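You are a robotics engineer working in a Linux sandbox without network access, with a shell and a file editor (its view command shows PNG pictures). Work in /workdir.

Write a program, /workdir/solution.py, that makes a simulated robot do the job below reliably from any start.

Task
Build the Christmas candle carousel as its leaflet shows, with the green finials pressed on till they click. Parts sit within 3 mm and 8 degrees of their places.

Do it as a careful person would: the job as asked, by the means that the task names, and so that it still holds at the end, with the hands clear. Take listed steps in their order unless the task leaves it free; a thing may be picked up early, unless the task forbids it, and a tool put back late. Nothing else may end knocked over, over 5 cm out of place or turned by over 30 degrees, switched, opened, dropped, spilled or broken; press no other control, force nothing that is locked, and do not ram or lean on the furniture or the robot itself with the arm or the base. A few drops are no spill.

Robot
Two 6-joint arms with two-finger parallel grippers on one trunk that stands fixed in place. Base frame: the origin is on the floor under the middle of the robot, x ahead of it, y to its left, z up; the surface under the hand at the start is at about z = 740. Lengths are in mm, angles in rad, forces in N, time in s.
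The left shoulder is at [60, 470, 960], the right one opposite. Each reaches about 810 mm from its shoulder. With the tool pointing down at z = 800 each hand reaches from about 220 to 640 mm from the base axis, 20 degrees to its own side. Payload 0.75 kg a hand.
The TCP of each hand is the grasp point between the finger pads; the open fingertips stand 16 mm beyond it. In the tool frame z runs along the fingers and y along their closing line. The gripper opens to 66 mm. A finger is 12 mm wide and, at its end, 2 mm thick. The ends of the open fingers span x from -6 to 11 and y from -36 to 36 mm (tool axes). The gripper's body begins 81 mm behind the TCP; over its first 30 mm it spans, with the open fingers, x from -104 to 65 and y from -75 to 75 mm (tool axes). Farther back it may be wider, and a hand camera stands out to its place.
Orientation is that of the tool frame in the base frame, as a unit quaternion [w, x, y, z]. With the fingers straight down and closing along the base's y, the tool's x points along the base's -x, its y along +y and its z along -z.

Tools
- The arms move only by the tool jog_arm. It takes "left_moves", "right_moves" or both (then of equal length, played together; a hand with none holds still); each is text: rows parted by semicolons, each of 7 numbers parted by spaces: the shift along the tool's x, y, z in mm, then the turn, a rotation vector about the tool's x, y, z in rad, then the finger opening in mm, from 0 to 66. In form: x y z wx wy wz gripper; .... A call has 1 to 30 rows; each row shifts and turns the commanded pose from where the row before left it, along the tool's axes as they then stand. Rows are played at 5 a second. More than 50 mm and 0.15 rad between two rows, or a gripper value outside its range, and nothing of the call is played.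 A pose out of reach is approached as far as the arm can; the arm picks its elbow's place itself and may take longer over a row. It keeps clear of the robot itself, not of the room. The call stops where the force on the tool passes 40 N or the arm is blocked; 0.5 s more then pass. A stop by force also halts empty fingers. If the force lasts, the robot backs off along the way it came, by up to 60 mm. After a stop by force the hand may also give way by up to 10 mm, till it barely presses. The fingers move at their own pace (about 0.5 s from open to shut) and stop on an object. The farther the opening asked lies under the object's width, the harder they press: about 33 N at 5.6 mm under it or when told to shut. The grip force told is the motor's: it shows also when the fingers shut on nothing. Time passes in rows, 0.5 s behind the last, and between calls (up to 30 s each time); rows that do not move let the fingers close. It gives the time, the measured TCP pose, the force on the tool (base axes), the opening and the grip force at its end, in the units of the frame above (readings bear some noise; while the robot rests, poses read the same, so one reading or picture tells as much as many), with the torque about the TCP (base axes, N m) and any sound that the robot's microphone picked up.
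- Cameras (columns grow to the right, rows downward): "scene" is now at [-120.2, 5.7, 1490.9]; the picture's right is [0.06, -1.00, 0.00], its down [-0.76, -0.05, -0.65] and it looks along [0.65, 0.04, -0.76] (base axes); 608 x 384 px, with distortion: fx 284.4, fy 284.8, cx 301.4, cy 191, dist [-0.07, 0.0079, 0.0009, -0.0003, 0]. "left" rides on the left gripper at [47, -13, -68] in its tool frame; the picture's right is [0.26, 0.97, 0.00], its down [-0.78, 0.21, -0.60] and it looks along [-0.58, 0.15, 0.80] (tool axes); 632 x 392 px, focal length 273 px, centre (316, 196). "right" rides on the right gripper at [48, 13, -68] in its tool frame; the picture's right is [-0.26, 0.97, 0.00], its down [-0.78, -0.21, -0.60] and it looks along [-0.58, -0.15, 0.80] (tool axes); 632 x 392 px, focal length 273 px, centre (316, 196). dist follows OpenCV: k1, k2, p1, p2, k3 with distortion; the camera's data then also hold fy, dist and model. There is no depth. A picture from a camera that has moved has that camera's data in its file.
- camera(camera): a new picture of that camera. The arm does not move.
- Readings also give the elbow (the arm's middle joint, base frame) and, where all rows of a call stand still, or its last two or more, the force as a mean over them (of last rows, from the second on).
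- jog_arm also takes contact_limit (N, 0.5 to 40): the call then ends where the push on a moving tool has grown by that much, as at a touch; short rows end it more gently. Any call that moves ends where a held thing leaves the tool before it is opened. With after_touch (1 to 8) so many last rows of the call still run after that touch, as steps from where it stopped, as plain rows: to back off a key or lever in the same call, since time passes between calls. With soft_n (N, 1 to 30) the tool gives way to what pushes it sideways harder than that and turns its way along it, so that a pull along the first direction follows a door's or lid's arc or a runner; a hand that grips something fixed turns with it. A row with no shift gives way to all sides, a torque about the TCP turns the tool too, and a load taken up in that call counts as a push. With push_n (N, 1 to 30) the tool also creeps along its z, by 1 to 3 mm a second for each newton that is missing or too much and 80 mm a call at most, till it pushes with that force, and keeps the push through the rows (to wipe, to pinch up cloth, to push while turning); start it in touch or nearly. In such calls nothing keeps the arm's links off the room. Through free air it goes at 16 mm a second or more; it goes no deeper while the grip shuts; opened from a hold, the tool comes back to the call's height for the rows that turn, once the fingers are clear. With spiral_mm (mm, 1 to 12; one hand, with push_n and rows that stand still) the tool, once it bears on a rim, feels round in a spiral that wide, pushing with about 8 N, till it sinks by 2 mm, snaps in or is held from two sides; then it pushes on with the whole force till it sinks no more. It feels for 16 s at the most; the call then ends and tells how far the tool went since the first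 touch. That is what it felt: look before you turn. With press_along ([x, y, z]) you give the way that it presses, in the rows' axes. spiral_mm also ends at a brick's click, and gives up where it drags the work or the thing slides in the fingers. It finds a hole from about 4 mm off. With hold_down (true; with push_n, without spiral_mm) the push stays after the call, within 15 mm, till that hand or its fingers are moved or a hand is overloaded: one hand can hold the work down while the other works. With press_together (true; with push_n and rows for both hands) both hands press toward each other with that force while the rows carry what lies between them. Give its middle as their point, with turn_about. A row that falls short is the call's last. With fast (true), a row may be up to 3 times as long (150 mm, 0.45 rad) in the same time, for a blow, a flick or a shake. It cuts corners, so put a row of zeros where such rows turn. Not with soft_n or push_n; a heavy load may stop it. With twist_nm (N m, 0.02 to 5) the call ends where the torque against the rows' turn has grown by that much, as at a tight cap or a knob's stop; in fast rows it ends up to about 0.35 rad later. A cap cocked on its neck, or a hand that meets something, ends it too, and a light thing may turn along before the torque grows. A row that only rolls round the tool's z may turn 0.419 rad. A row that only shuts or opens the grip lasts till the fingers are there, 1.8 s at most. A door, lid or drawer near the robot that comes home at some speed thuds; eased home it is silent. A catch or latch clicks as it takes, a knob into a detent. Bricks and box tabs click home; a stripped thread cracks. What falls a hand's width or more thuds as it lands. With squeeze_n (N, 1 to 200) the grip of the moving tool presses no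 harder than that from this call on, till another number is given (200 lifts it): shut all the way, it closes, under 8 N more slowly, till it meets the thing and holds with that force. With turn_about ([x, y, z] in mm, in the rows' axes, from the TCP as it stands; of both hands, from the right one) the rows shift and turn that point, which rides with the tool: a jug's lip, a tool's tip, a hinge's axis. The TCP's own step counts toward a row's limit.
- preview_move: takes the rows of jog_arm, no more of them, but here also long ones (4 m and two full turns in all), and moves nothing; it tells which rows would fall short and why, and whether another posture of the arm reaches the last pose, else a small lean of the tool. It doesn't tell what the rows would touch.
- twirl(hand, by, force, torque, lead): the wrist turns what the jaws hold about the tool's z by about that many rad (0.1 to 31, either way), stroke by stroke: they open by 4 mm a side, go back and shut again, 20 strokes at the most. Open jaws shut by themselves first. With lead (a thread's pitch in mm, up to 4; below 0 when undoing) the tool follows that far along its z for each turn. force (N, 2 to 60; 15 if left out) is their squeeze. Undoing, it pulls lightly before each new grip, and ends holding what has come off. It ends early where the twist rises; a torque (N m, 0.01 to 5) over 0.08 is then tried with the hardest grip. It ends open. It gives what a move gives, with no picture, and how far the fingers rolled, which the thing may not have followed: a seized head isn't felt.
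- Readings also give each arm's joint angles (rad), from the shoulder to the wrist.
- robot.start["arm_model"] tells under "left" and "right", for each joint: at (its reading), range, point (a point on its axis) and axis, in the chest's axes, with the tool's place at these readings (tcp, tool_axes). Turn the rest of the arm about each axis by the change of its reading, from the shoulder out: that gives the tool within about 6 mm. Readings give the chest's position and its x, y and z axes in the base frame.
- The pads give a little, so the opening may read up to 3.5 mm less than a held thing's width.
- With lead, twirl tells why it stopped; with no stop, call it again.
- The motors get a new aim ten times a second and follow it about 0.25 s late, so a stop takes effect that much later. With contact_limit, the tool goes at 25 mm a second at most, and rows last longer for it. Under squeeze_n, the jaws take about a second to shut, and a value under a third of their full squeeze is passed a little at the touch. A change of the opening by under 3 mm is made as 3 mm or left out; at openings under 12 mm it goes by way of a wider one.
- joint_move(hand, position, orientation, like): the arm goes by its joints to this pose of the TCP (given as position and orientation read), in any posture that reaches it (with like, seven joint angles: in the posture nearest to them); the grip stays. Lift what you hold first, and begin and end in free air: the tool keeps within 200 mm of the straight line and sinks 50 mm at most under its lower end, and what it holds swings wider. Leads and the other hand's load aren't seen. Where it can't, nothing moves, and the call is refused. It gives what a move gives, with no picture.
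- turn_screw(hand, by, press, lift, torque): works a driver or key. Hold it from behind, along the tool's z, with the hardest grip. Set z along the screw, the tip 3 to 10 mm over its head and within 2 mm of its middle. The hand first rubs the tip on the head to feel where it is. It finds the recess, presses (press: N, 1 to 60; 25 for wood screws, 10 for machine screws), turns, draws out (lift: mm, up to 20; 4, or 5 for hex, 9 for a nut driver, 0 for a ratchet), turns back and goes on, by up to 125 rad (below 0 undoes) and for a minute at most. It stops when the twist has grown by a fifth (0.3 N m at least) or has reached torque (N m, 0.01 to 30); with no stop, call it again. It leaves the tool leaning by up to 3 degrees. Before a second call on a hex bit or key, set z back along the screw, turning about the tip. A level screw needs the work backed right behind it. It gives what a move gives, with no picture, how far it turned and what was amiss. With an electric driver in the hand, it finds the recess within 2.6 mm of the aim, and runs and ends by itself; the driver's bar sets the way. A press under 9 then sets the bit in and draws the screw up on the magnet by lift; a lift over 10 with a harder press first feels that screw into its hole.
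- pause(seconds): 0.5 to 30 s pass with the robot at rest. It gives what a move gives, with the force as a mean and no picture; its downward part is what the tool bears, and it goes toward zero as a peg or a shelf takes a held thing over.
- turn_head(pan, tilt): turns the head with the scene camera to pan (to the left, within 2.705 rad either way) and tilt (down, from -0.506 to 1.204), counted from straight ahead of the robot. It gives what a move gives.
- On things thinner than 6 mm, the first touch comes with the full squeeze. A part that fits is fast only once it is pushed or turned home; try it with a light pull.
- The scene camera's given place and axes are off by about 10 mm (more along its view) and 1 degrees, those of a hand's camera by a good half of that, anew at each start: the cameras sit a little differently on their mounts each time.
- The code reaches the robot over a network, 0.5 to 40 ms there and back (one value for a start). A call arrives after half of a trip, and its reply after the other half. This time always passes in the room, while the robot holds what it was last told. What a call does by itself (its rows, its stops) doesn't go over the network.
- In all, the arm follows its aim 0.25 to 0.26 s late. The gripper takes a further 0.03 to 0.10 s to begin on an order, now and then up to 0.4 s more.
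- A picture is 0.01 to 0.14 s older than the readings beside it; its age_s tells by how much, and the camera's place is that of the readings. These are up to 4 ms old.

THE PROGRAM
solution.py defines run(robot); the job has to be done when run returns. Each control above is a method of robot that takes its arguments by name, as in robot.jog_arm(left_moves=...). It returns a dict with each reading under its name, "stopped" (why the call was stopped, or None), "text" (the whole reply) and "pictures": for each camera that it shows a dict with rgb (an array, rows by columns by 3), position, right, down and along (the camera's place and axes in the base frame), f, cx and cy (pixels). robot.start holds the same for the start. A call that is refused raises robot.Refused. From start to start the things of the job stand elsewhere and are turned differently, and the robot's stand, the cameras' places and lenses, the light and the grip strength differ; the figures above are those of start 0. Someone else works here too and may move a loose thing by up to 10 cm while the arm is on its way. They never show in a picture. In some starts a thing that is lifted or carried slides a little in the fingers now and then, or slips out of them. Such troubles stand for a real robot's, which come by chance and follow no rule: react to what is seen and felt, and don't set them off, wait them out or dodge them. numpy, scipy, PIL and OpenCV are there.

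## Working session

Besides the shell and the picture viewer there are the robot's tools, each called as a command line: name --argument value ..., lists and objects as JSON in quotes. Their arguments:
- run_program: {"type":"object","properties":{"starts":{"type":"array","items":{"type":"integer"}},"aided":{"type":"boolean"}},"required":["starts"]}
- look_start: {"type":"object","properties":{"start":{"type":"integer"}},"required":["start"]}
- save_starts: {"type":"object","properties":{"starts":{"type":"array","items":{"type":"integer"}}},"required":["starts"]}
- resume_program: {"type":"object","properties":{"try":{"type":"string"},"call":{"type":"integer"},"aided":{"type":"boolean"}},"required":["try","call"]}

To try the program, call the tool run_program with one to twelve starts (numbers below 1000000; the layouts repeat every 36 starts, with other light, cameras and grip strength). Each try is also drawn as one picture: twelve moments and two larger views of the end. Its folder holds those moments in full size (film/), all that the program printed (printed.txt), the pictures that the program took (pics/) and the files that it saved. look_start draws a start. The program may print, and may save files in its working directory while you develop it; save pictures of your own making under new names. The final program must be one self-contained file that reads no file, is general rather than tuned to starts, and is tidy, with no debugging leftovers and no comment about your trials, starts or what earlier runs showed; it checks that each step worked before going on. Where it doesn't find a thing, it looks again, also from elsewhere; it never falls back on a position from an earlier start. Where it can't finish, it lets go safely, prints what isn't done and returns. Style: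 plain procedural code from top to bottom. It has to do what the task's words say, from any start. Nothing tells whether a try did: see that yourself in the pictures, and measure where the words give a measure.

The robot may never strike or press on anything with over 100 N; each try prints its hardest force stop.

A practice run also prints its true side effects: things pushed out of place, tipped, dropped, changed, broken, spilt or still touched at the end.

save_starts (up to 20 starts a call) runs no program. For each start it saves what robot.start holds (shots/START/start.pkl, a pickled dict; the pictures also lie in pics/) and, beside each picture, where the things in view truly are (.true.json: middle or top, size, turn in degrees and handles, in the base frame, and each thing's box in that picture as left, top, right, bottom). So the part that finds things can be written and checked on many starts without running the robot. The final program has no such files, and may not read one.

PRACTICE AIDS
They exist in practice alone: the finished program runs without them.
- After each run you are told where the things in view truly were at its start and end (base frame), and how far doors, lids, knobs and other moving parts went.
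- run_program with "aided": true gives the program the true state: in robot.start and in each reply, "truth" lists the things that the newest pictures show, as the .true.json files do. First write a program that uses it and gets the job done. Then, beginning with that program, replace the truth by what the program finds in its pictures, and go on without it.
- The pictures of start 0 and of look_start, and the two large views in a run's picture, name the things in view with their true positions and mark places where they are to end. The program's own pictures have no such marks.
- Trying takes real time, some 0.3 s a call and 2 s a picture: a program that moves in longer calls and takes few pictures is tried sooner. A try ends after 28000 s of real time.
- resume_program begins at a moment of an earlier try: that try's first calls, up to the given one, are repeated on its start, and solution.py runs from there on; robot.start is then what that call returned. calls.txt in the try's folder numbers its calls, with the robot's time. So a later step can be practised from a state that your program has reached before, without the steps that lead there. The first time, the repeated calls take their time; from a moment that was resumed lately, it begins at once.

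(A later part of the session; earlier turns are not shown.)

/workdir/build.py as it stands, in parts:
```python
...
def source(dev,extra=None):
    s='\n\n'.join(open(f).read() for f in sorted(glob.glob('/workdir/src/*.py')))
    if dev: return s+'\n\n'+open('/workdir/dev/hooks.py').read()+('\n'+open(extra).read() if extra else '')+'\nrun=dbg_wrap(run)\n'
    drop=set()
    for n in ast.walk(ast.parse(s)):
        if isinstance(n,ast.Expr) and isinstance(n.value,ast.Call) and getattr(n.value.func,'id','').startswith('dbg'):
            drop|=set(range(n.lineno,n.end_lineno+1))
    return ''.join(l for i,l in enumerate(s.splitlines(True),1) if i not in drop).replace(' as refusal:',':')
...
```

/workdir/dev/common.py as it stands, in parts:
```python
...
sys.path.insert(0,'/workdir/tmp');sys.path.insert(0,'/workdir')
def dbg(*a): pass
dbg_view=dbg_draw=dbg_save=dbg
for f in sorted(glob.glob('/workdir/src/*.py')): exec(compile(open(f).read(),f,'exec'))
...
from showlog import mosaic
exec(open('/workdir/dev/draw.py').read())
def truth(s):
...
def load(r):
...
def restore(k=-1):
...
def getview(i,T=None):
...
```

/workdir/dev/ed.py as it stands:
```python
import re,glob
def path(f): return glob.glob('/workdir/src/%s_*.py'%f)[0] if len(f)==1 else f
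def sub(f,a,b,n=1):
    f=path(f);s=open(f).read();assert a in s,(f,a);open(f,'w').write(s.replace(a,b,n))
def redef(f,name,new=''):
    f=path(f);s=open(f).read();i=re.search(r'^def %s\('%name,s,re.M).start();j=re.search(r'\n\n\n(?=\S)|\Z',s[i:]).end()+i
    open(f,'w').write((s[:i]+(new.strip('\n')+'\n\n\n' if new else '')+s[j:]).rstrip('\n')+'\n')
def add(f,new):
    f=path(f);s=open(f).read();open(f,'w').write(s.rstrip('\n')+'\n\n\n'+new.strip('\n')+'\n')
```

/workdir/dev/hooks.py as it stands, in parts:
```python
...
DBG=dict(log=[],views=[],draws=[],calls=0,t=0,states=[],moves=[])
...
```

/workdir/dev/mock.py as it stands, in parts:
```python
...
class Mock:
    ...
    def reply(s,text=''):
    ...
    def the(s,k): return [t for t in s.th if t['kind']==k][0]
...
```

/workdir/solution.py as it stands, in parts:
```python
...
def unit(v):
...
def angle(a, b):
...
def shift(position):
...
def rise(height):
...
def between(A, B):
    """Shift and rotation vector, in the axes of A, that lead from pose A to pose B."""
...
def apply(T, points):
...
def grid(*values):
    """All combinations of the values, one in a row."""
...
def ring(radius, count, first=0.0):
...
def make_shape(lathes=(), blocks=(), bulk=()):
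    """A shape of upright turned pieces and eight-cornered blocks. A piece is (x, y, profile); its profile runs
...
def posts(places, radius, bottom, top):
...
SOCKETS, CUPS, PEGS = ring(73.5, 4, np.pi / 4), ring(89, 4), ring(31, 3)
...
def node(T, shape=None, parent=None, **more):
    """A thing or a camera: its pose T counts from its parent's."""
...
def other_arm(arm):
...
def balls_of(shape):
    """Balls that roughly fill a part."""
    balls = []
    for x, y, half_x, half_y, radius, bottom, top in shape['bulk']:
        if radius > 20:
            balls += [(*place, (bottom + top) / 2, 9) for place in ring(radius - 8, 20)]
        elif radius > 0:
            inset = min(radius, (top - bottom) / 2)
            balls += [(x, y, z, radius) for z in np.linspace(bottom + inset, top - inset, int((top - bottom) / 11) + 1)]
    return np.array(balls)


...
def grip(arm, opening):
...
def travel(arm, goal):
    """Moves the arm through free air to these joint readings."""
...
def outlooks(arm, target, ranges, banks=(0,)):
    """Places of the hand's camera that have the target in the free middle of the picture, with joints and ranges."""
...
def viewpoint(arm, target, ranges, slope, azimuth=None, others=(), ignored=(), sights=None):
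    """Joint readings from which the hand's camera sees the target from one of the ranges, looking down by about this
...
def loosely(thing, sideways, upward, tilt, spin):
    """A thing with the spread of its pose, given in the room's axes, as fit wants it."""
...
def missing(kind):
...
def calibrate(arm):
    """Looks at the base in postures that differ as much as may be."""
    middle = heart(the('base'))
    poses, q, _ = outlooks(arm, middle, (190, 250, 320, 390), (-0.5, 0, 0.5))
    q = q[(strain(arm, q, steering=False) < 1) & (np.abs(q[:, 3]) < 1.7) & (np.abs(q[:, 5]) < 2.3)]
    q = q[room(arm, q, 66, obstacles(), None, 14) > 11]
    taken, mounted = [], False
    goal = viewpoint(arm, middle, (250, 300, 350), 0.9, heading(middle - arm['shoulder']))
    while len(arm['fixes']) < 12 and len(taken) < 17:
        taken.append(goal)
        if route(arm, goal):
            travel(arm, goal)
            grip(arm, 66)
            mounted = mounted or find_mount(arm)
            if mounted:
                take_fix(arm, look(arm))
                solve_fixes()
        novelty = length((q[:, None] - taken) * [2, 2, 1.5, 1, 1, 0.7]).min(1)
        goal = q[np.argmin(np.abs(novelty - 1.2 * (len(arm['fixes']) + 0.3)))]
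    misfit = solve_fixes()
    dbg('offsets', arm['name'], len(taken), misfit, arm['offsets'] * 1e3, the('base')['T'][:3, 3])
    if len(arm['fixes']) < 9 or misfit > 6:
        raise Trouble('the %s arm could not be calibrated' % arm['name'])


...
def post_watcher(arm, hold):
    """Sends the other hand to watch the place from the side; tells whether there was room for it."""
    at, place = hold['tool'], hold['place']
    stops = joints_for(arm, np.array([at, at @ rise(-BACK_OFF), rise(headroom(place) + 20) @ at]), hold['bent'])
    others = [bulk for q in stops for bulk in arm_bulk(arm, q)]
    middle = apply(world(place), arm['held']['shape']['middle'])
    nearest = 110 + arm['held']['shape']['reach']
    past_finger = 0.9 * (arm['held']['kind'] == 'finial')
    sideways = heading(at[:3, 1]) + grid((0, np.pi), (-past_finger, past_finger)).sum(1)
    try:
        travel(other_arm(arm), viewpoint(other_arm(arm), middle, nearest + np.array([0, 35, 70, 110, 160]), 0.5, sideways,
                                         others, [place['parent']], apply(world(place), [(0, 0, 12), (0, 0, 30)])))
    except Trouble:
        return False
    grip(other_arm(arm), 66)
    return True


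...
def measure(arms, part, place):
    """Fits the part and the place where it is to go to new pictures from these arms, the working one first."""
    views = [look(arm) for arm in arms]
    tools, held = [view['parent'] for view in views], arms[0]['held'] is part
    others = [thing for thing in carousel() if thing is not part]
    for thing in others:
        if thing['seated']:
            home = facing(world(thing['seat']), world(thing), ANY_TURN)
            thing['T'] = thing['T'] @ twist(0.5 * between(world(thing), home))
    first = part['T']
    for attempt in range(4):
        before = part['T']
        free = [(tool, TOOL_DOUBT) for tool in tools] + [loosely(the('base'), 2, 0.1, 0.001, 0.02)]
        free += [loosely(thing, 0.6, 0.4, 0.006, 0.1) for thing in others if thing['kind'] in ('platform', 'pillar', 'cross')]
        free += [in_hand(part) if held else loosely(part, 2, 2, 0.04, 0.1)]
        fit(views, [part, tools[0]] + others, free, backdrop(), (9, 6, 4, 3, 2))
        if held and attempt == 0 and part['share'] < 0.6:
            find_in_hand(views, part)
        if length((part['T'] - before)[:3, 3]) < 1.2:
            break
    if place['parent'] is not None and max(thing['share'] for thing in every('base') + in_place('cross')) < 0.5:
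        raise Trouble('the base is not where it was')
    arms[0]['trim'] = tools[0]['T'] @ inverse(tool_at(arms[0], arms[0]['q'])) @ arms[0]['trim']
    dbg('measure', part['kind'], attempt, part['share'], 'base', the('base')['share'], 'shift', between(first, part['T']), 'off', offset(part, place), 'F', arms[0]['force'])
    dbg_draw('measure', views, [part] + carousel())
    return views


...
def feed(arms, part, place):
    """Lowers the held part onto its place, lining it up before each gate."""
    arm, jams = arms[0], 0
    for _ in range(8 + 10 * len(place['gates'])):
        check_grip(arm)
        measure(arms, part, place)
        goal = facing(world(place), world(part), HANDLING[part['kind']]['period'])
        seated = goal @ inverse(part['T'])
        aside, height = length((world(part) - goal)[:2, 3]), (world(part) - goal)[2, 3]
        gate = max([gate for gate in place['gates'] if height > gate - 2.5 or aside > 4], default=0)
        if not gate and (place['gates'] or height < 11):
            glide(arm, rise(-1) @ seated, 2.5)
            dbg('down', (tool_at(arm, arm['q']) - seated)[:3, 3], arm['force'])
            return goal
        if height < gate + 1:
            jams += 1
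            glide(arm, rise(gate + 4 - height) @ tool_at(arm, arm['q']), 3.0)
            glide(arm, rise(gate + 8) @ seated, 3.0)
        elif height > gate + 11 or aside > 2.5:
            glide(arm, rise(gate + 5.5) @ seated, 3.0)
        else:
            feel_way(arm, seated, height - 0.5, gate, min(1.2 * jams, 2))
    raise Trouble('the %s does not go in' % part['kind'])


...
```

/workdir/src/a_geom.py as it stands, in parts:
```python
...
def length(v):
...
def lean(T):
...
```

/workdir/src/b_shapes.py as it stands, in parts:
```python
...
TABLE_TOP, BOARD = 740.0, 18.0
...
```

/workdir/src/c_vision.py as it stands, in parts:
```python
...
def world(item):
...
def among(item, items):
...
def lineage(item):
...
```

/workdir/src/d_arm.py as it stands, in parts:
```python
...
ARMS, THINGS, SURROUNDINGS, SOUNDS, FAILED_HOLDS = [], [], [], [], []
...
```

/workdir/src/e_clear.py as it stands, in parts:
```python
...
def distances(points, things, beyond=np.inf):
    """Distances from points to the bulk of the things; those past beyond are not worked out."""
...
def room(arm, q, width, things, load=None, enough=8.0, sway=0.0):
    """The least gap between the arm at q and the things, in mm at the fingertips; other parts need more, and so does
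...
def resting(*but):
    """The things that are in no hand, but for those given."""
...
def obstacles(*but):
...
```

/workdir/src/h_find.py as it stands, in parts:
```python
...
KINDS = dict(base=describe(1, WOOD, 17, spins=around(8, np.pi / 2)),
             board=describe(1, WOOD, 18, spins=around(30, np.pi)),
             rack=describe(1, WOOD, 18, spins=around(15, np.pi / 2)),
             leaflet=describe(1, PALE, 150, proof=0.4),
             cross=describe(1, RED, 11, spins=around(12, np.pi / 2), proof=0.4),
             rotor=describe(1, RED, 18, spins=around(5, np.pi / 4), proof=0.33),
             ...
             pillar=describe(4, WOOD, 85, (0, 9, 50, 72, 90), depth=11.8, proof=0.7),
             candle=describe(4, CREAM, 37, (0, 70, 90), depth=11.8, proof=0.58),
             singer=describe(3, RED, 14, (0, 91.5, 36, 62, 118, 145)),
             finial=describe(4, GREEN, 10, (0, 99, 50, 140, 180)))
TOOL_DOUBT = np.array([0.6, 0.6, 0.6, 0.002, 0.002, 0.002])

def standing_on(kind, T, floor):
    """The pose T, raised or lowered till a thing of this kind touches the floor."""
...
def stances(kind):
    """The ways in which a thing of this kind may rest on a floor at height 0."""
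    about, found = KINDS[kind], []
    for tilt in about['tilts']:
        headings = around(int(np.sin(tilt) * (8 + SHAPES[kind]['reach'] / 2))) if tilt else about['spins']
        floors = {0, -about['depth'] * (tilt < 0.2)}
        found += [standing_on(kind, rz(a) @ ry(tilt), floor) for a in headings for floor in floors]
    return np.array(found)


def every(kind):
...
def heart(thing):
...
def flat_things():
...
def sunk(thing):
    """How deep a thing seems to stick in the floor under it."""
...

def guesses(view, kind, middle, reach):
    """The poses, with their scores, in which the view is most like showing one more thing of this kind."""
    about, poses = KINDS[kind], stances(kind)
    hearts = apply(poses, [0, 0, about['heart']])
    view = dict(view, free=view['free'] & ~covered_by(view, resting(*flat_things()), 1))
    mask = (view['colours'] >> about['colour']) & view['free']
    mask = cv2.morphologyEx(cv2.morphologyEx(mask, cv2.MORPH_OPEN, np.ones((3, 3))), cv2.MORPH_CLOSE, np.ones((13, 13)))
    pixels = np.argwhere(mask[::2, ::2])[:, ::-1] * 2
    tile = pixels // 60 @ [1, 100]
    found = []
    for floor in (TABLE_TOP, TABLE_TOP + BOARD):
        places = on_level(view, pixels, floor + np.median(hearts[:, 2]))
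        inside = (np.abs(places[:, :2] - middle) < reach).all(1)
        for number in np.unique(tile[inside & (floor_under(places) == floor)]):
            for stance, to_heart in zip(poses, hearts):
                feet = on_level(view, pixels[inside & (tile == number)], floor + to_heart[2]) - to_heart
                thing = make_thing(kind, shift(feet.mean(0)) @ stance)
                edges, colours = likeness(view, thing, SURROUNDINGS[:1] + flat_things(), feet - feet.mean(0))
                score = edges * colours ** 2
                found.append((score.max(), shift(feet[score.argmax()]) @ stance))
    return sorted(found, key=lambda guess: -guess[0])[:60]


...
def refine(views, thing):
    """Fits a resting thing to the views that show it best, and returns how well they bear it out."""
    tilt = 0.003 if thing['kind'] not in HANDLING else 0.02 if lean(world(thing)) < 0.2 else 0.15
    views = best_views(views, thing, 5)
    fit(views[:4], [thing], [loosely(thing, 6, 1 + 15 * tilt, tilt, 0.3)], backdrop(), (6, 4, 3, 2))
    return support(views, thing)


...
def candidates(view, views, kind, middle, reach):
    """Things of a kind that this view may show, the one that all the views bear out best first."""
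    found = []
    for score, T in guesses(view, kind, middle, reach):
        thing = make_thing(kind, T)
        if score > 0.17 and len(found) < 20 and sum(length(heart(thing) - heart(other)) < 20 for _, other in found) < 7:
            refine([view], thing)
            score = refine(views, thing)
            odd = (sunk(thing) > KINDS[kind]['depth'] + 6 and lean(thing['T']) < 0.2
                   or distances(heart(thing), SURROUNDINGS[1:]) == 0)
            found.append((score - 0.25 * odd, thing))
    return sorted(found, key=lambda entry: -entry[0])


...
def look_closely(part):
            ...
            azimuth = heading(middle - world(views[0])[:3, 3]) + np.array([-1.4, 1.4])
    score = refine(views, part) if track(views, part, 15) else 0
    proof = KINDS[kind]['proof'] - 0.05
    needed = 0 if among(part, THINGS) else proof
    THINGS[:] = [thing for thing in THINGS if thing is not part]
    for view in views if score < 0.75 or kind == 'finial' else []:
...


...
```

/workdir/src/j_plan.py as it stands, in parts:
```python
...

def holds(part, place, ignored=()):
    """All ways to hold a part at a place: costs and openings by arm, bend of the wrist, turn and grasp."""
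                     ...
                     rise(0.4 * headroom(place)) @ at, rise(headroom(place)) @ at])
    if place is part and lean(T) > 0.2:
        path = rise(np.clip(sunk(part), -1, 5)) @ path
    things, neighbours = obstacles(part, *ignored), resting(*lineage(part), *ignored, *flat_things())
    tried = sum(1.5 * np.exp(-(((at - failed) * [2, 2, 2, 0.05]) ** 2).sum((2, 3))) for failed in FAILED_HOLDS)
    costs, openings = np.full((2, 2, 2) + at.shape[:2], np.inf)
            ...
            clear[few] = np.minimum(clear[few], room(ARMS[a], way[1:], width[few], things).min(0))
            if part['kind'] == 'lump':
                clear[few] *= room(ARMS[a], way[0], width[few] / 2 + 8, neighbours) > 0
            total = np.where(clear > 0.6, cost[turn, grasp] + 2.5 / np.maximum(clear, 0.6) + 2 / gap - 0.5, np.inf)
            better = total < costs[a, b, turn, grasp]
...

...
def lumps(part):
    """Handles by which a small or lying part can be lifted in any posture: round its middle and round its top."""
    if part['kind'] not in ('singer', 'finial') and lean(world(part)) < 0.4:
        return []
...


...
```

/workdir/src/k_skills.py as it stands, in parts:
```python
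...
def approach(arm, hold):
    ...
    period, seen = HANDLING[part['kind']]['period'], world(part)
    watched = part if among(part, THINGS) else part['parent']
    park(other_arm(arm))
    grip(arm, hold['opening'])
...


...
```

View /workdir/tmp/a.png

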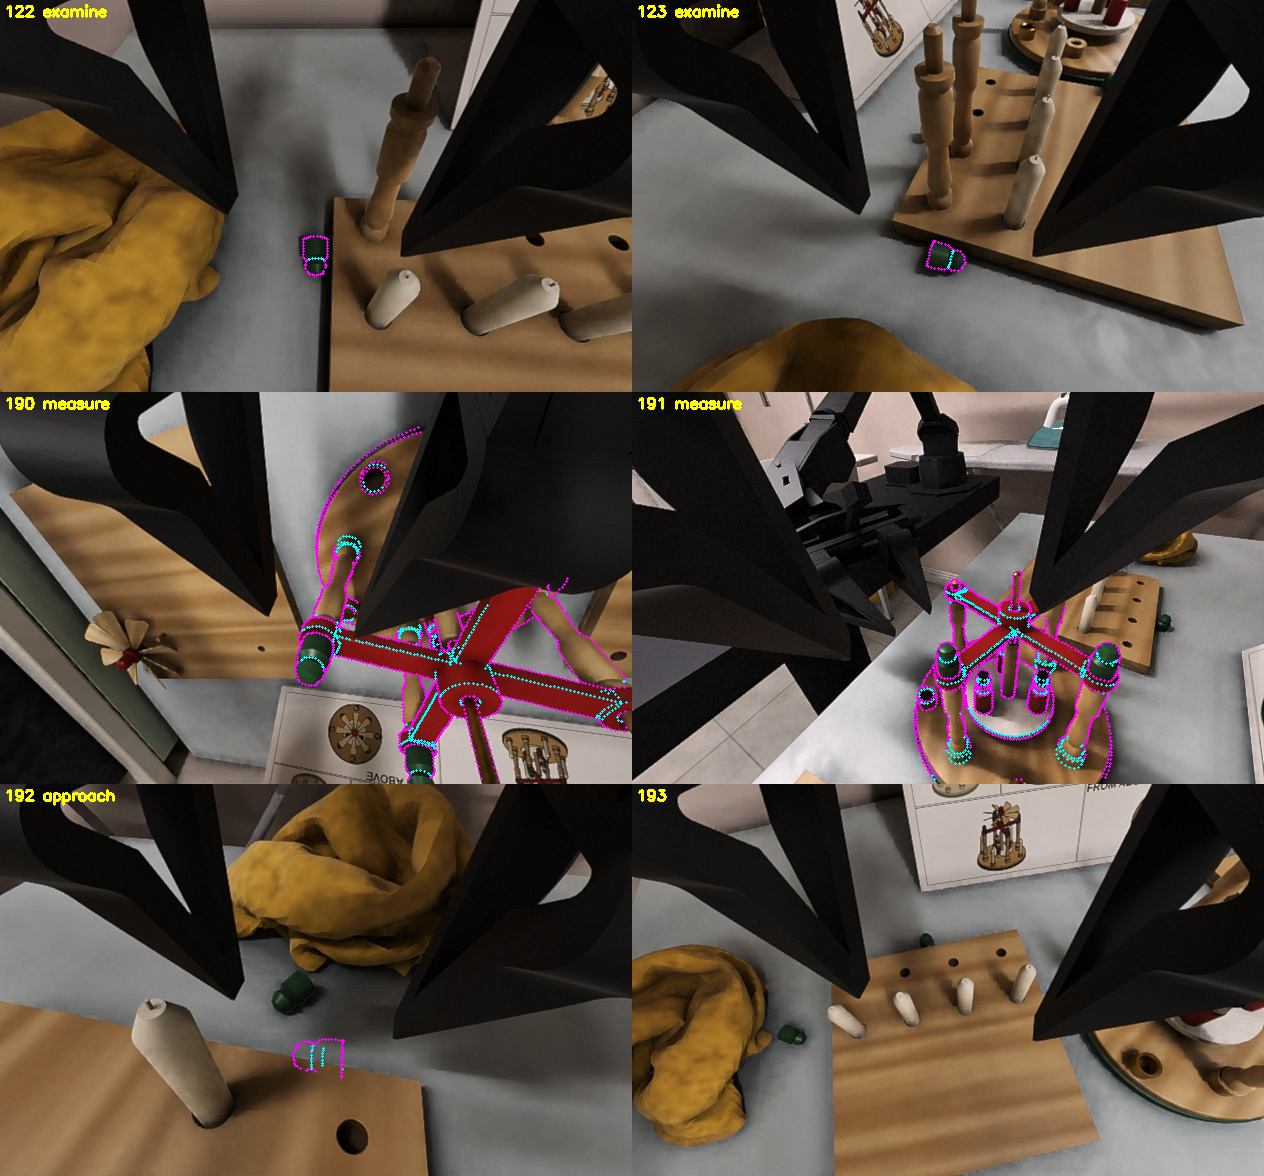

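```bash
cd /workdir && export OMP_NUM_THREADS=1 && cat > /tmp/e5.py <<'EOF'
import sys;sys.path.insert(0,'/workdir/dev')
from ed import *
sub('j',"""    things, neighbours = obstacles(part, *ignored), resting(*lineage(part), *ignored, *flat_things())
""","""    things, neighbours = obstacles(part, *ignored), resting(owner_of(part), *ignored)
""")
sub('j',"""            if part['kind'] == 'lump':
                clear[few] *= room(ARMS[a], way[0], width[few] / 2 + 8, neighbours) > 0
""","""            for closing in (0.5, 0) if place is part else ():
                clear[few] *= room(ARMS[a], way[0], 16 + closing * (width[few] - 16), neighbours, None, 1) > 0
""")
sub('j',"""def holds(part, place""",'''def owner_of(handle):
    """The thing to which a handle belongs; a part is its own handle."""
    return handle if among(handle, THINGS) else handle['parent']


def holds(part, place''')
sub('k',"""    watched = part if among(part, THINGS) else part['parent']
""","""    watched = owner_of(part)
""")
sub('j',"if place is part and lean(T) > 0.2:","if place is part and lean(T) > UPRIGHT:")
sub('j',"lean(world(part)) < 0.4:","lean(world(part)) < UPRIGHT:")
sub('h',"TOOL_DOUBT = ","UPRIGHT = 0.4  # a part that leans by less than this still stands in its hole\nTOOL_DOUBT = ")
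sub('h',"(tilt < 0.2)}","(tilt < UPRIGHT)}")
sub('h',"(0, 70, 90)","(0, 15, 70, 90)")
sub('h',"0.02 if lean(world(thing)) < 0.2 else 0.15","0.02 if lean(world(thing)) < 0.05 else 0.15")
sub('h',"""            score = refine(views, thing)
            odd = (sunk(thing) > KINDS[kind]['depth'] + 6 and lean(thing['T']) < 0.2
                   or distances(heart(thing), SURROUNDINGS[1:]) == 0)
            found.append((score - 0.25 * odd, thing))
""","""            found.append((refine(views, thing) - oddness(thing), thing))
""")
sub('h',"def guesses(",'''def oddness(part):
    """What a part's score loses if it seems to stick deep in the table, in a board or in the surroundings."""
    T = world(part)
    return 0.25 * ((standing_on(part['kind'], T, TABLE_TOP) - T)[2, 3] > 6
                   or lean(T) < UPRIGHT and sunk(part) > KINDS[part['kind']]['depth'] + 6
                   or distances(heart(part), SURROUNDINGS[1:]) == 0)


def guesses(''')
sub('h',"score = refine(views, part) if track","score = refine(views, part) - oddness(part) if track")
sub('h',"""    needed = 0 if among(part, THINGS) else proof
""","""    needed = 0 if among(part, THINGS) and lean(world(part)) < UPRIGHT else proof
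""")
EOF
python3 /tmp/e5.py; cd dev; cat > t_lean.py <<'EOF'
from common import *
D=load('30_220');tag=[s for s in D['states'] if s[1]<=950][-1][0];restore([i for i,s in enumerate(D['states']) if s[0]==tag][0]);print(tag)
for ids,mid in (((248,249),(524,187)),((250,251),(524,241)),((252,253),(524,295))):
    views=[getview(i) for i in ids];p=min(every('candle'),key=lambda c:length(heart(c)[:2]-mid));THINGS[:]=[t for t in THINGS if t is not p]
    for v in views:
        t0=time.time();c=candidates(v,views,'candle',np.array(mid),35);print(ids,[(round(s,2),heart(t).round(),round(np.degrees(lean(t['T'])))) for s,t in c[:3]],round(time.time()-t0,1))
    THINGS.append(c[0][1])
EOF
python3 t_lean.py; cd ..; W=260 X='measure\|inspect\|settle' ./lg 30_238 'c790 ' | head -42;  W=200 X='measure\|inspect' ./lg 30_213 'c78[0-9] ' | head -24
```

```text
s18
(248, 249) [(np.float64(0.69), array([525., 188., 782.]), 0), (np.float64(0.68), array([525., 187., 782.]), 0), (np.float64(0.6), array([524., 182., 782.]), 12)] 1.0
(248, 249) [(np.float64(0.66), array([525., 187., 782.]), 0), (np.float64(0.66), array([523., 183., 783.]), 11), (np.float64(0.62), array([523., 182., 783.]), 13)] 2.4
(250, 251) [(np.float64(0.76), array([522., 248., 782.]), 14), (np.float64(0.75), array([521., 248., 782.]), 12), (np.float64(0.75), array([521., 248., 782.]), 12)] 3.1
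(250, 251) [(np.float64(0.76), array([521., 248., 782.]), 14), (np.float64(0.75), array([521., 248., 782.]), 12), (np.float64(0.75), array([521., 248., 782.]), 13)] 1.4
(252, 253) [(np.float64(0.78), array([518., 302., 782.]), 14), (np.float64(0.77), array([518., 302., 782.]), 14), (np.float64(0.76), array([518., 302., 783.]), 15)] 1.9
(252, 253) [(np.float64(0.77), array([518., 302., 783.]), 14), (np.float64(0.76), array([518., 302., 783.]), 15), (np.float64(0.75), array([518., 302., 783.]), 15)] 3.5
[c790 v208] press 9 [-0.32 -0.68 1.07] [5.1 -3.7 13.6] [-2.65 -3.15 8.59]
[c791 v208] press 12 [-0.43 -0.38 0.27] [-1.9 -0.8 18.1] [-1.89 -4.17 6.71]
[c792 v208] press 15 [-0.42 -0.38 0.17] [-4.3 0.7 21.1] [-1.79 -4.49 6.58]
[c793 v208] HEARD snap
[c793 v208] press 18 [-0.12 -0.06 -1.41] [-4. 0.7 24.5] [-3.48 -7.31 -1.87]
left_position: [413.3, 121.9, 909.7]
left_orientation: [0.179, 0.769, 0.291, -0.54]
left_contact_force: [-7.8, 3.5, -0.9]
left_wrist_torque: [0.07, -0.23, 0.25]
left_gripper_width: 4.9
left_grip_force: 0.0
left_joint angles: [0.433, 0.908, 0.0, 1.065, 1.047, 1.813, -2.082]
left_elbow: [
[c794 v208] SAVE s14
[c794 v208] plan finial total [9.27] direct [inf] pick [1.86] seat [0.22 0.49]
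[c794 v208] hold finial left at [293. 226. 763.] lean 179 grasp 54 alpha 142 bent 1 open 21.60 cost 2.73
[c794 v208] hold finial left at [352. 372. 768.] lean 99 grasp 54 alpha 143 bent 1 open 32.60 cost 2.24
[c795 v208] route room left 0.40 [5.59 2.1]
[c795 v208] explored 0.70 5
[c801 v209] approach finial 0.79 [-0.43 -0.42 0.15 0. -0.01 -0.]
[c804 v210] approach finial 0.74 [-0.1 -0.19 0.46 0. -0.01 -0.]
[c808 v210] gripped 15.90 16.60 [8.51 0.59 4.59]
[c809 v210] route room left 0.90 [7.61 9.8]
[c822 v214] down [-1.62 0.03 -1.34] [-7.8 -2.5 5.8]
[c826 v216] RESULT finial False 0.71 [0.48 4.64 1.96 0.05 0. -0.]
[c827 v216] TROUBLE the right arm was stopped on its way
[c827 v216] SAVE s15
[c830 v216] TROUBLE the right arm was stopped on its way
[c830 v216] SAVE s16
[c838 v218] track rack [(0.94), (0.94)] [416.42 301.87 756.16] by [-0.14 0.11 -0.31]
[c838 v218] board moved rack [-0.14 0.11 -0.31 0. -0. -0.]
[c847 v220] track board [(0.94), (0.94)] [415.68 -222.31 757.27] by [-0.62 0.07 0.17]
[c847 v220] board moved board [-0.61 0.13 0.17 0. 0. 0.]
[c858 v222] track base [(0.86), (0.86)] [396.07 55.2 757.26] by [0.01 0.13 0.36]
[c864 v224] track finial [(0.73), (0.75)] [356.53 361.69 765.42] by [0.12 1.43 -0.02]
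[c864 v224] examine finial [356.53 361.71 765.42] 96.85 0.75 moved [0.43 1.39 0.32]
[c864 v224] plan finial total [2.94] direct [2.94] pick [1.26] seat [0.27 0.46]
[c864 v224] hold finial left at [357. 372. 767.] lean 97 grasp 15 alpha 53 bent 1 open 32.60 cost 1.38
[c864 v224] hold finial left at [326. 78. 881.] lean 0 grasp 15 alpha 53 bent 1 open 32.60 cost 0.94
[c870 v225] approach finial 0.83 [-0.15 0.09 0.14 0. -0. 0.]
[c873 v226] approach finial 0.86 [-0.33 0.09 0.18 0. -0.01 -0.]
[c877 v226] gripped 15.90 16.60 [8.94 -0.43 13.32]
[c780 v200] settle [0.61 -0.08 -0.98]
[c781 v200] press 0 [-0.47 -0.42 2.1] [-8.1 2.9 7.] [-6.52 -4.27 3.62]
[c782 v200] press 3 [-0.51 -0.67 1.92] [-4.5 2. 9.3] [-5.58 -7.72 2.76]
[c783 v200] press 6 [0.17 -0.61 1.72] [-15. 3.4 12.7] [-5.97 -9.7 0.53]
[c784 v200] press 9 [0.34 -0.54 1.19] [-7.3 1.5 14.4] [-4.03 -6.16 5.04]
[c785 v200] press 12 [0.19 -0.61 0.6] [-9. 0.9 17.4] [-3.05 -6.4 0.38]
[c786 v200] press 15 [0.31 -0.72 0.5] [0.3 -1.3 19.4] [-3.49 -6.3 2.39]
[c787 v200] press 18 [0.44 -0.63 0.4] [5.9 -2.7 22.7] [-3.82 -6.21 5.19]
[c788 v200] press 21 [0.55 -0.39 0.13] [19.2 -6.2 27.1] [-4.37 -8.4 9.17]
[c789 v200] press 24 [0.73 -0.54 0.04] [6.8 -3. 29.8] [-6.39 -10.02 8.53]
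[c790 v200] press 27 [0.76 -0.45 -0.05] [9.5 -3.4 32.4] [-6.37 -9.95 12.25]
[c791 v200] HEARD snap
left_position: [534.6, 135.5, 927.1]
left_orientation: [0.382, 0.62, 0.47, -0.498]
left_contact_force: [-11.3, 2.6, 2.2]
left_wrist_torque: [0.12, -0.02, 0.01]
left_gripper_width: 4.8
left_grip_force: 0.0
left_joint angles: [0.271, 0.915, 0.0, 1.091, 1.379, 1.478, -2.004]
left_elbow: [3
[c791 v200] press 30 [0.27 0.42 1.12] [-11.3 2.6 2.2] [-9.06 -16.62 8.46]
[c793 v200] SAVE s14
[c793 v200] plan finial total [8.04] direct [inf] pick [2.18] seat [0.18 0.7]
[c793 v200] hold finial left at [387. 219. 763.] lean 160 grasp 19 alpha 120 bent 1 open 32.60 cost 2.18
```

```bash
cd /workdir/dev && cat t_stop.py; python3 t_stop.py 30_238 29_195; cd ..; python3 - <<'EOF'
import glob,re
for d in sorted(glob.glob('runs/02[6-9]_*')+glob.glob('runs/030_*')):
    L=open(d+'/log.txt').read().splitlines();out=[];snap=False;last=None
    for l in L:
        if 'HEARD snap' in l: snap=True
        m=re.search(r'press (\d+) \[(.*?)\] \[(.*?)\]',l)
        if m:
            if m.group(1)=='0' and last: out.append('FAIL'+last)
            last=m.group(1)
            if snap: out.append(last);snap=False;last=None
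    print(d[5:],' '.join(out),end=' | ')
EOF
```

```text
from common import *
for r in sys.argv[1:]:
  D=load(r)
  for i,(n,k,rep) in enumerate(D['moves']):
    if rep and rep.get('stopped') and n=='joint_move' and 'force' in rep['stopped']:
        h=k['hand'];prev=[m for m in D['moves'][:i] if m[2] and h+'_position' in m[2]][-1][2]
        print(r,i+1,rep['stopped'][:75]);print('  from',prev[h+'_position'],prev[h+'_joint angles'],'elbow',prev[h+'_elbow']);print('  to  ',np.round(k['position']),np.round(k['like'],2));print('  at  ',rep[h+'_position'],rep[h+'_joint angles'],'elbow',rep[h+'_elbow'],'F',rep[h+'_contact_force'])
30_238 827 stopped (right hand): the force on the tool passed its limit at 40 N (the r
  from [311.4, 225.0, 840.7] [1.206, 1.138, 0.0, 0.62, 0.12, 0.56, -0.22] elbow [166.0, -192.1, 1031.9]
  to   [313. 230. 979.] [ 1.21  0.93  0.    0.65  0.12  0.56 -0.22]
  at   [311.3, 226.3, 870.7] [1.206, 1.082, 0.0, 0.648, 0.126, 0.557, -0.223] elbow [164.0, -195.9, 1048.0] F [-10.3, -27.3, 0.6]
30_238 830 stopped (right hand): the force on the tool passed its limit at 45 N (the r
  from [311.4, 226.5, 870.9] [1.206, 1.084, 0.0, 0.646, 0.126, 0.557, -0.223] elbow [164.0, -195.9, 1048.0]
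  to   [ 311.  226. 1008.] [ 1.21  0.88  0.    0.68  0.13  0.55 -0.22]
  at   [311.2, 227.2, 908.1] [1.208, 1.021, 0.0, 0.665, 0.124, 0.56, -0.223] elbow [161.9, -202.1, 1065.9] F [-9.1, -27.0, -2.8]
29_195 419 stopped (right hand): the force on the tool passed its limit at 40 N (the r
  from [329.3, 184.0, 830.4] [1.274, 1.049, 0.0, 0.826, -0.62, 0.614, 0.902] elbow [143.9, -193.0, 1057.9]
  to   [ 326.  174. 1077.] [ 1.27  0.65  0.    0.91 -0.62  0.61  0.9 ]
  at   [329.5, 186.9, 885.4] [1.276, 0.953, 0.0, 0.852, -0.607, 0.621, 0.888] elbow [140.9, -203.1, 1085.0] F [-5.2, -22.2, 1.0]
026_start112 12 15 12 | 026_start113 27 | 026_start114 21 12 12 15 | 026_start115 24 21 21 9 | 026_start116 15 15 12 24 | 026_start117 12 6 15 9 | 026_start118 18 9 21 12 | 026_start119 12 15 30 9 | 026_start120 9 9 24 24 | 026_start121 18 18 30 30 | 026_start122 12 15 9 15 | 026_start123 21 27 24 15 | 027_start124 18 9 9 21 | 027_start125 21 9 24 15 | 027_start126 15 24 21 18 | 027_start127 12 21 15 21 | 027_start128 6 9 9 12 | 027_start129 12 15 21 21 | 027_start130  | 027_start131 15 18 18 12 | 027_start132 9 24 9 24 | 027_start133 12 18 9 24 | 027_start134 15 18 24 9 | 027_start135 15 6 18 18 | 028_start137 9 18 27 24 | 028_start138 18 15 9 12 | 028_start139 12 3 9 FAIL30 27 | 028_start140 18 12 FAIL27 33 12 | 028_start141 FAIL33 18 FAIL30 21 15 18 | 028_start142 21 21 9 18 | 028_start143 9 12 9 6 | 028_start148 9 18 24 30 | 028_start157 18 6 21 12 | 028_start163  | 028_start166  | 028_start168 18 3 9 9 | 029_start170 12 9 6 18 | 029_start171 9 12 9 9 | 029_start172 21 6 21 18 | 029_start173 24 6 9 24 | 029_start174 9 12 21 9 | 029_start175 9 15 12 12 | 029_start176 9 9 6 12 | 029_start184 9 21 9 9 | 029_start193 18 9 21 9 | 029_start195 24 15 9 9 | 029_start199 21 9 FAIL27 18 9 | 029_start202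 6 12 6 21 | 030_start203 15 18 18 9 | 030_start204 21 18 12 9 | 030_start205 21 12 33 15 | 030_start213 9 12 30 21 | 030_start214 15 12 9 12 | 030_start215 12 15 15 15 | 030_start220 21 21 12 9 | 030_start229 21 6 21 24 | 030_start231 9 24 6 18 | 030_start235 12 15 9 18 | 030_start238 12 15 18 9 | 030_start271 12 6 9 21 | 
```

```bash
cd /workdir && python3 build.py final && awk 'length>120{print FILENAME": "FNR": "length": "$0}' solution.py; python3 -m pyflakes solution.py 2>&1 | head; python3 - <<'EOF'
import ast,re
s=open('solution.py').read();t=ast.parse(s)
for n in t.body:
    names=[n.name] if isinstance(n,(ast.FunctionDef,ast.ClassDef)) else [x.id for a in getattr(n,'targets',[]) for x in ast.walk(a) if isinstance(x,ast.Name)]
    for k in names:
        if len(re.findall(r'\b%s\b'%k,s))<2: print('unused',k)
    if isinstance(n,ast.FunctionDef):
        st={x.id for x in ast.walk(n) if isinstance(x,ast.Name) and isinstance(x.ctx,ast.Store)}|{a.arg for a in n.args.args}
        ld={x.id for x in ast.walk(n) if isinstance(x,ast.Name) and isinstance(x.ctx,ast.Load)}
        if st-ld-{'_'}: print(n.name,st-ld-{'_'})
print([l for l in s.splitlines() if 'dbg' in l or "'force'" in l or 'force=' in l])
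EOF
python3 build.py dev
```

```text
2172 lines
solution.py: 1271: 121:         doubtful = [part for part in doubtful if missing(part['kind']) and distances(heart(part), resting() + tried) > 5]
solution.py: 1473: 126:     knob=handling([], ANY_TURN, [(30.8, 0, 6, 74, 74, 74, 0), (30.8, 0, 6, -70, -70, -70, 0.2), (23.4, 0, 16, 0, 0, 0, 0.6)]))
solution.py: 1791: 122:         travel(other_arm(arm), viewpoint(other_arm(arm), middle, nearest + np.array([0, 35, 70, 110, 160]), 0.5, sideways,
solution.py: 1814: 121:     near, far = shift(grid((-6, 0, 6), [0], (-6, 0, 6))) @ start, start @ rise(-np.arange(14, part['shape']['reach'], 7))
solution.py: 1838: 126:         free += [loosely(thing, 0.6, 0.4, 0.006, 0.1) for thing in others if thing['kind'] in ('platform', 'pillar', 'cross')]
solution.py: 1854: 122:     circling = ring(radius, 7)[np.arange(len(heights)) % 7] * np.clip(2 - np.abs(heights - gate + 3.5) / 2, 0, 1)[:, None]
solution.py: 2043: 122:     SURROUNDINGS.append(node(the('base')['T'], make_shape(bulk=posts(SOCKETS, 13, 0, 165) + posts([(0, 0)], 60, 0, 165))))
python3.13: No module named pyflakes
unused angle
balls_of {'half_x', 'half_y'}
calibrate {'poses'}
measure {'first'}
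["        arm.update(q=q, width=reply[name + '_gripper_width'], force=np.array(reply[name + '_contact_force']))"]
2257 lines
```

```bash
cd /workdir && export OMP_NUM_THREADS=1 && cat > /tmp/e6.py <<'EOF'
import sys;sys.path.insert(0,'/workdir/dev')
from ed import *
redef('a','angle')
A="def angle(a,b): return np.arccos(np.clip((unit(a)*unit(b)).sum(-1),-1,1))\n"
sub('/workdir/dev/hooks.py',"def dbg(*a):",A+"def dbg_force(arm): return np.array([m[2] for m in DBG['moves'] if 'left_contact_force' in m[2]][-1][arm['name']+'_contact_force'])\ndef dbg(*a):")
sub('/workdir/dev/common.py',"def dbg(*a): pass\n","def dbg(*a): pass\n"+A)
sub('f',", force=np.array(reply[name + '_contact_force'])","")
sub('k',"arms[0]['force']","dbg_force(arms[0])",9)
sub('k',"arm['force']","dbg_force(arm)",9)
sub('k',"    first = part['T']\n","")
sub('k'," 'shift', between(first, part['T']),","")
sub('e',"for x, y, half_x, half_y, radius, bottom, top in shape['bulk']:","for x, y, _, _, radius, bottom, top in shape['bulk']:")
sub('i',"    poses, q, _ = outlooks(arm, middle, (190, 250, 320, 390), (-0.5, 0, 0.5))\n","    q = outlooks(arm, middle, (190, 250, 320, 390), (-0.5, 0, 0.5))[1]\n")
sub('h',"""        doubtful = [part for part in doubtful if missing(part['kind']) and distances(heart(part), resting() + tried) > 5]
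""","""        doubtful = [part for part in doubtful
                    if missing(part['kind']) and distances(heart(part), resting() + tried) > 5]
""")
sub('j',"(30.8, 0, 6, -70, -70, -70, 0.2), (23.4","(30.8, 0, 6, -70, -70, -70, 0.2),\n                                 (23.4")
sub('k',"""    nearest = 110 + arm['held']['shape']['reach']
""","""    ranges = arm['held']['shape']['reach'] + np.array([110, 145, 180, 220, 270])
    sights = apply(world(place), [(0, 0, 12), (0, 0, 30)])
""")
sub('k',"""    try:
        travel(other_arm(arm), viewpoint(other_arm(arm), middle, nearest + np.array([0, 35, 70, 110, 160]), 0.5, sideways,
                                         others, [place['parent']], apply(world(place), [(0, 0, 12), (0, 0, 30)])))
    except Trouble:
        return False
    grip(other_arm(arm), 66)
""","""    try:
        travel(watcher, viewpoint(watcher, middle, ranges, 0.5, sideways, others, [place['parent']], sights))
    except Trouble:
        return False
    grip(watcher, 66)
""")
sub('k',"    at, place = hold['tool'], hold['place']\n    stops","    at, place, watcher = hold['tool'], hold['place'], other_arm(arm)\n    stops")
sub('k',"""    near, far = shift(grid((-6, 0, 6), [0], (-6, 0, 6))) @ start, start @ rise(-np.arange(14, part['shape']['reach'], 7))
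""","""    near = shift(grid((-6, 0, 6), [0], (-6, 0, 6))) @ start
    far = start @ rise(-np.arange(14, part['shape']['reach'], 7))
""")
sub('k',"""        free += [loosely(thing, 0.6, 0.4, 0.006, 0.1) for thing in others if thing['kind'] in ('platform', 'pillar', 'cross')]
""","""        free += [loosely(thing, 0.6, 0.4, 0.006, 0.1) for thing in others
                 if thing['kind'] in ('platform', 'pillar', 'cross')]
""")
sub('k',"""    circling = ring(radius, 7)[np.arange(len(heights)) % 7] * np.clip(2 - np.abs(heights - gate + 3.5) / 2, 0, 1)[:, None]
""","""    touching = np.clip(2 - np.abs(heights - gate + 3.5) / 2, 0, 1)
    circling = ring(radius, 7)[np.arange(len(heights)) % 7] * touching[:, None]
""")
sub('z',"""    SURROUNDINGS.append(node(the('base')['T'], make_shape(bulk=posts(SOCKETS, 13, 0, 165) + posts([(0, 0)], 60, 0, 165))))
""","""    frame = make_shape(bulk=posts(SOCKETS, 13, 0, 165) + posts([(0, 0)], 60, 0, 165))
    SURROUNDINGS.append(node(the('base')['T'], frame))
""")
EOF
python3 /tmp/e6.py && python3 build.py final && awk 'length>120' solution.py; python3 build.py dev; (python3 dev/mock.py 21_16 fast 2>&1 | tail -3) & (cd dev; python3 t_mc.py 250 254); wait; ./lg 0_16 | grep -c TROUBLE
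```

```text
2173 lines
2260 lines
250 25_110 ok rescue-singer stage-singer rescue-finial 117s
251 25_111 ok  56s
[c821 v237] END calls 821 robot s 935.40 real 213.23 cpu 210.78
252 26_112 ok stage-singer 56s
253 26_113 ok stage-singer stage-singer rescue-finial 103s
0
```

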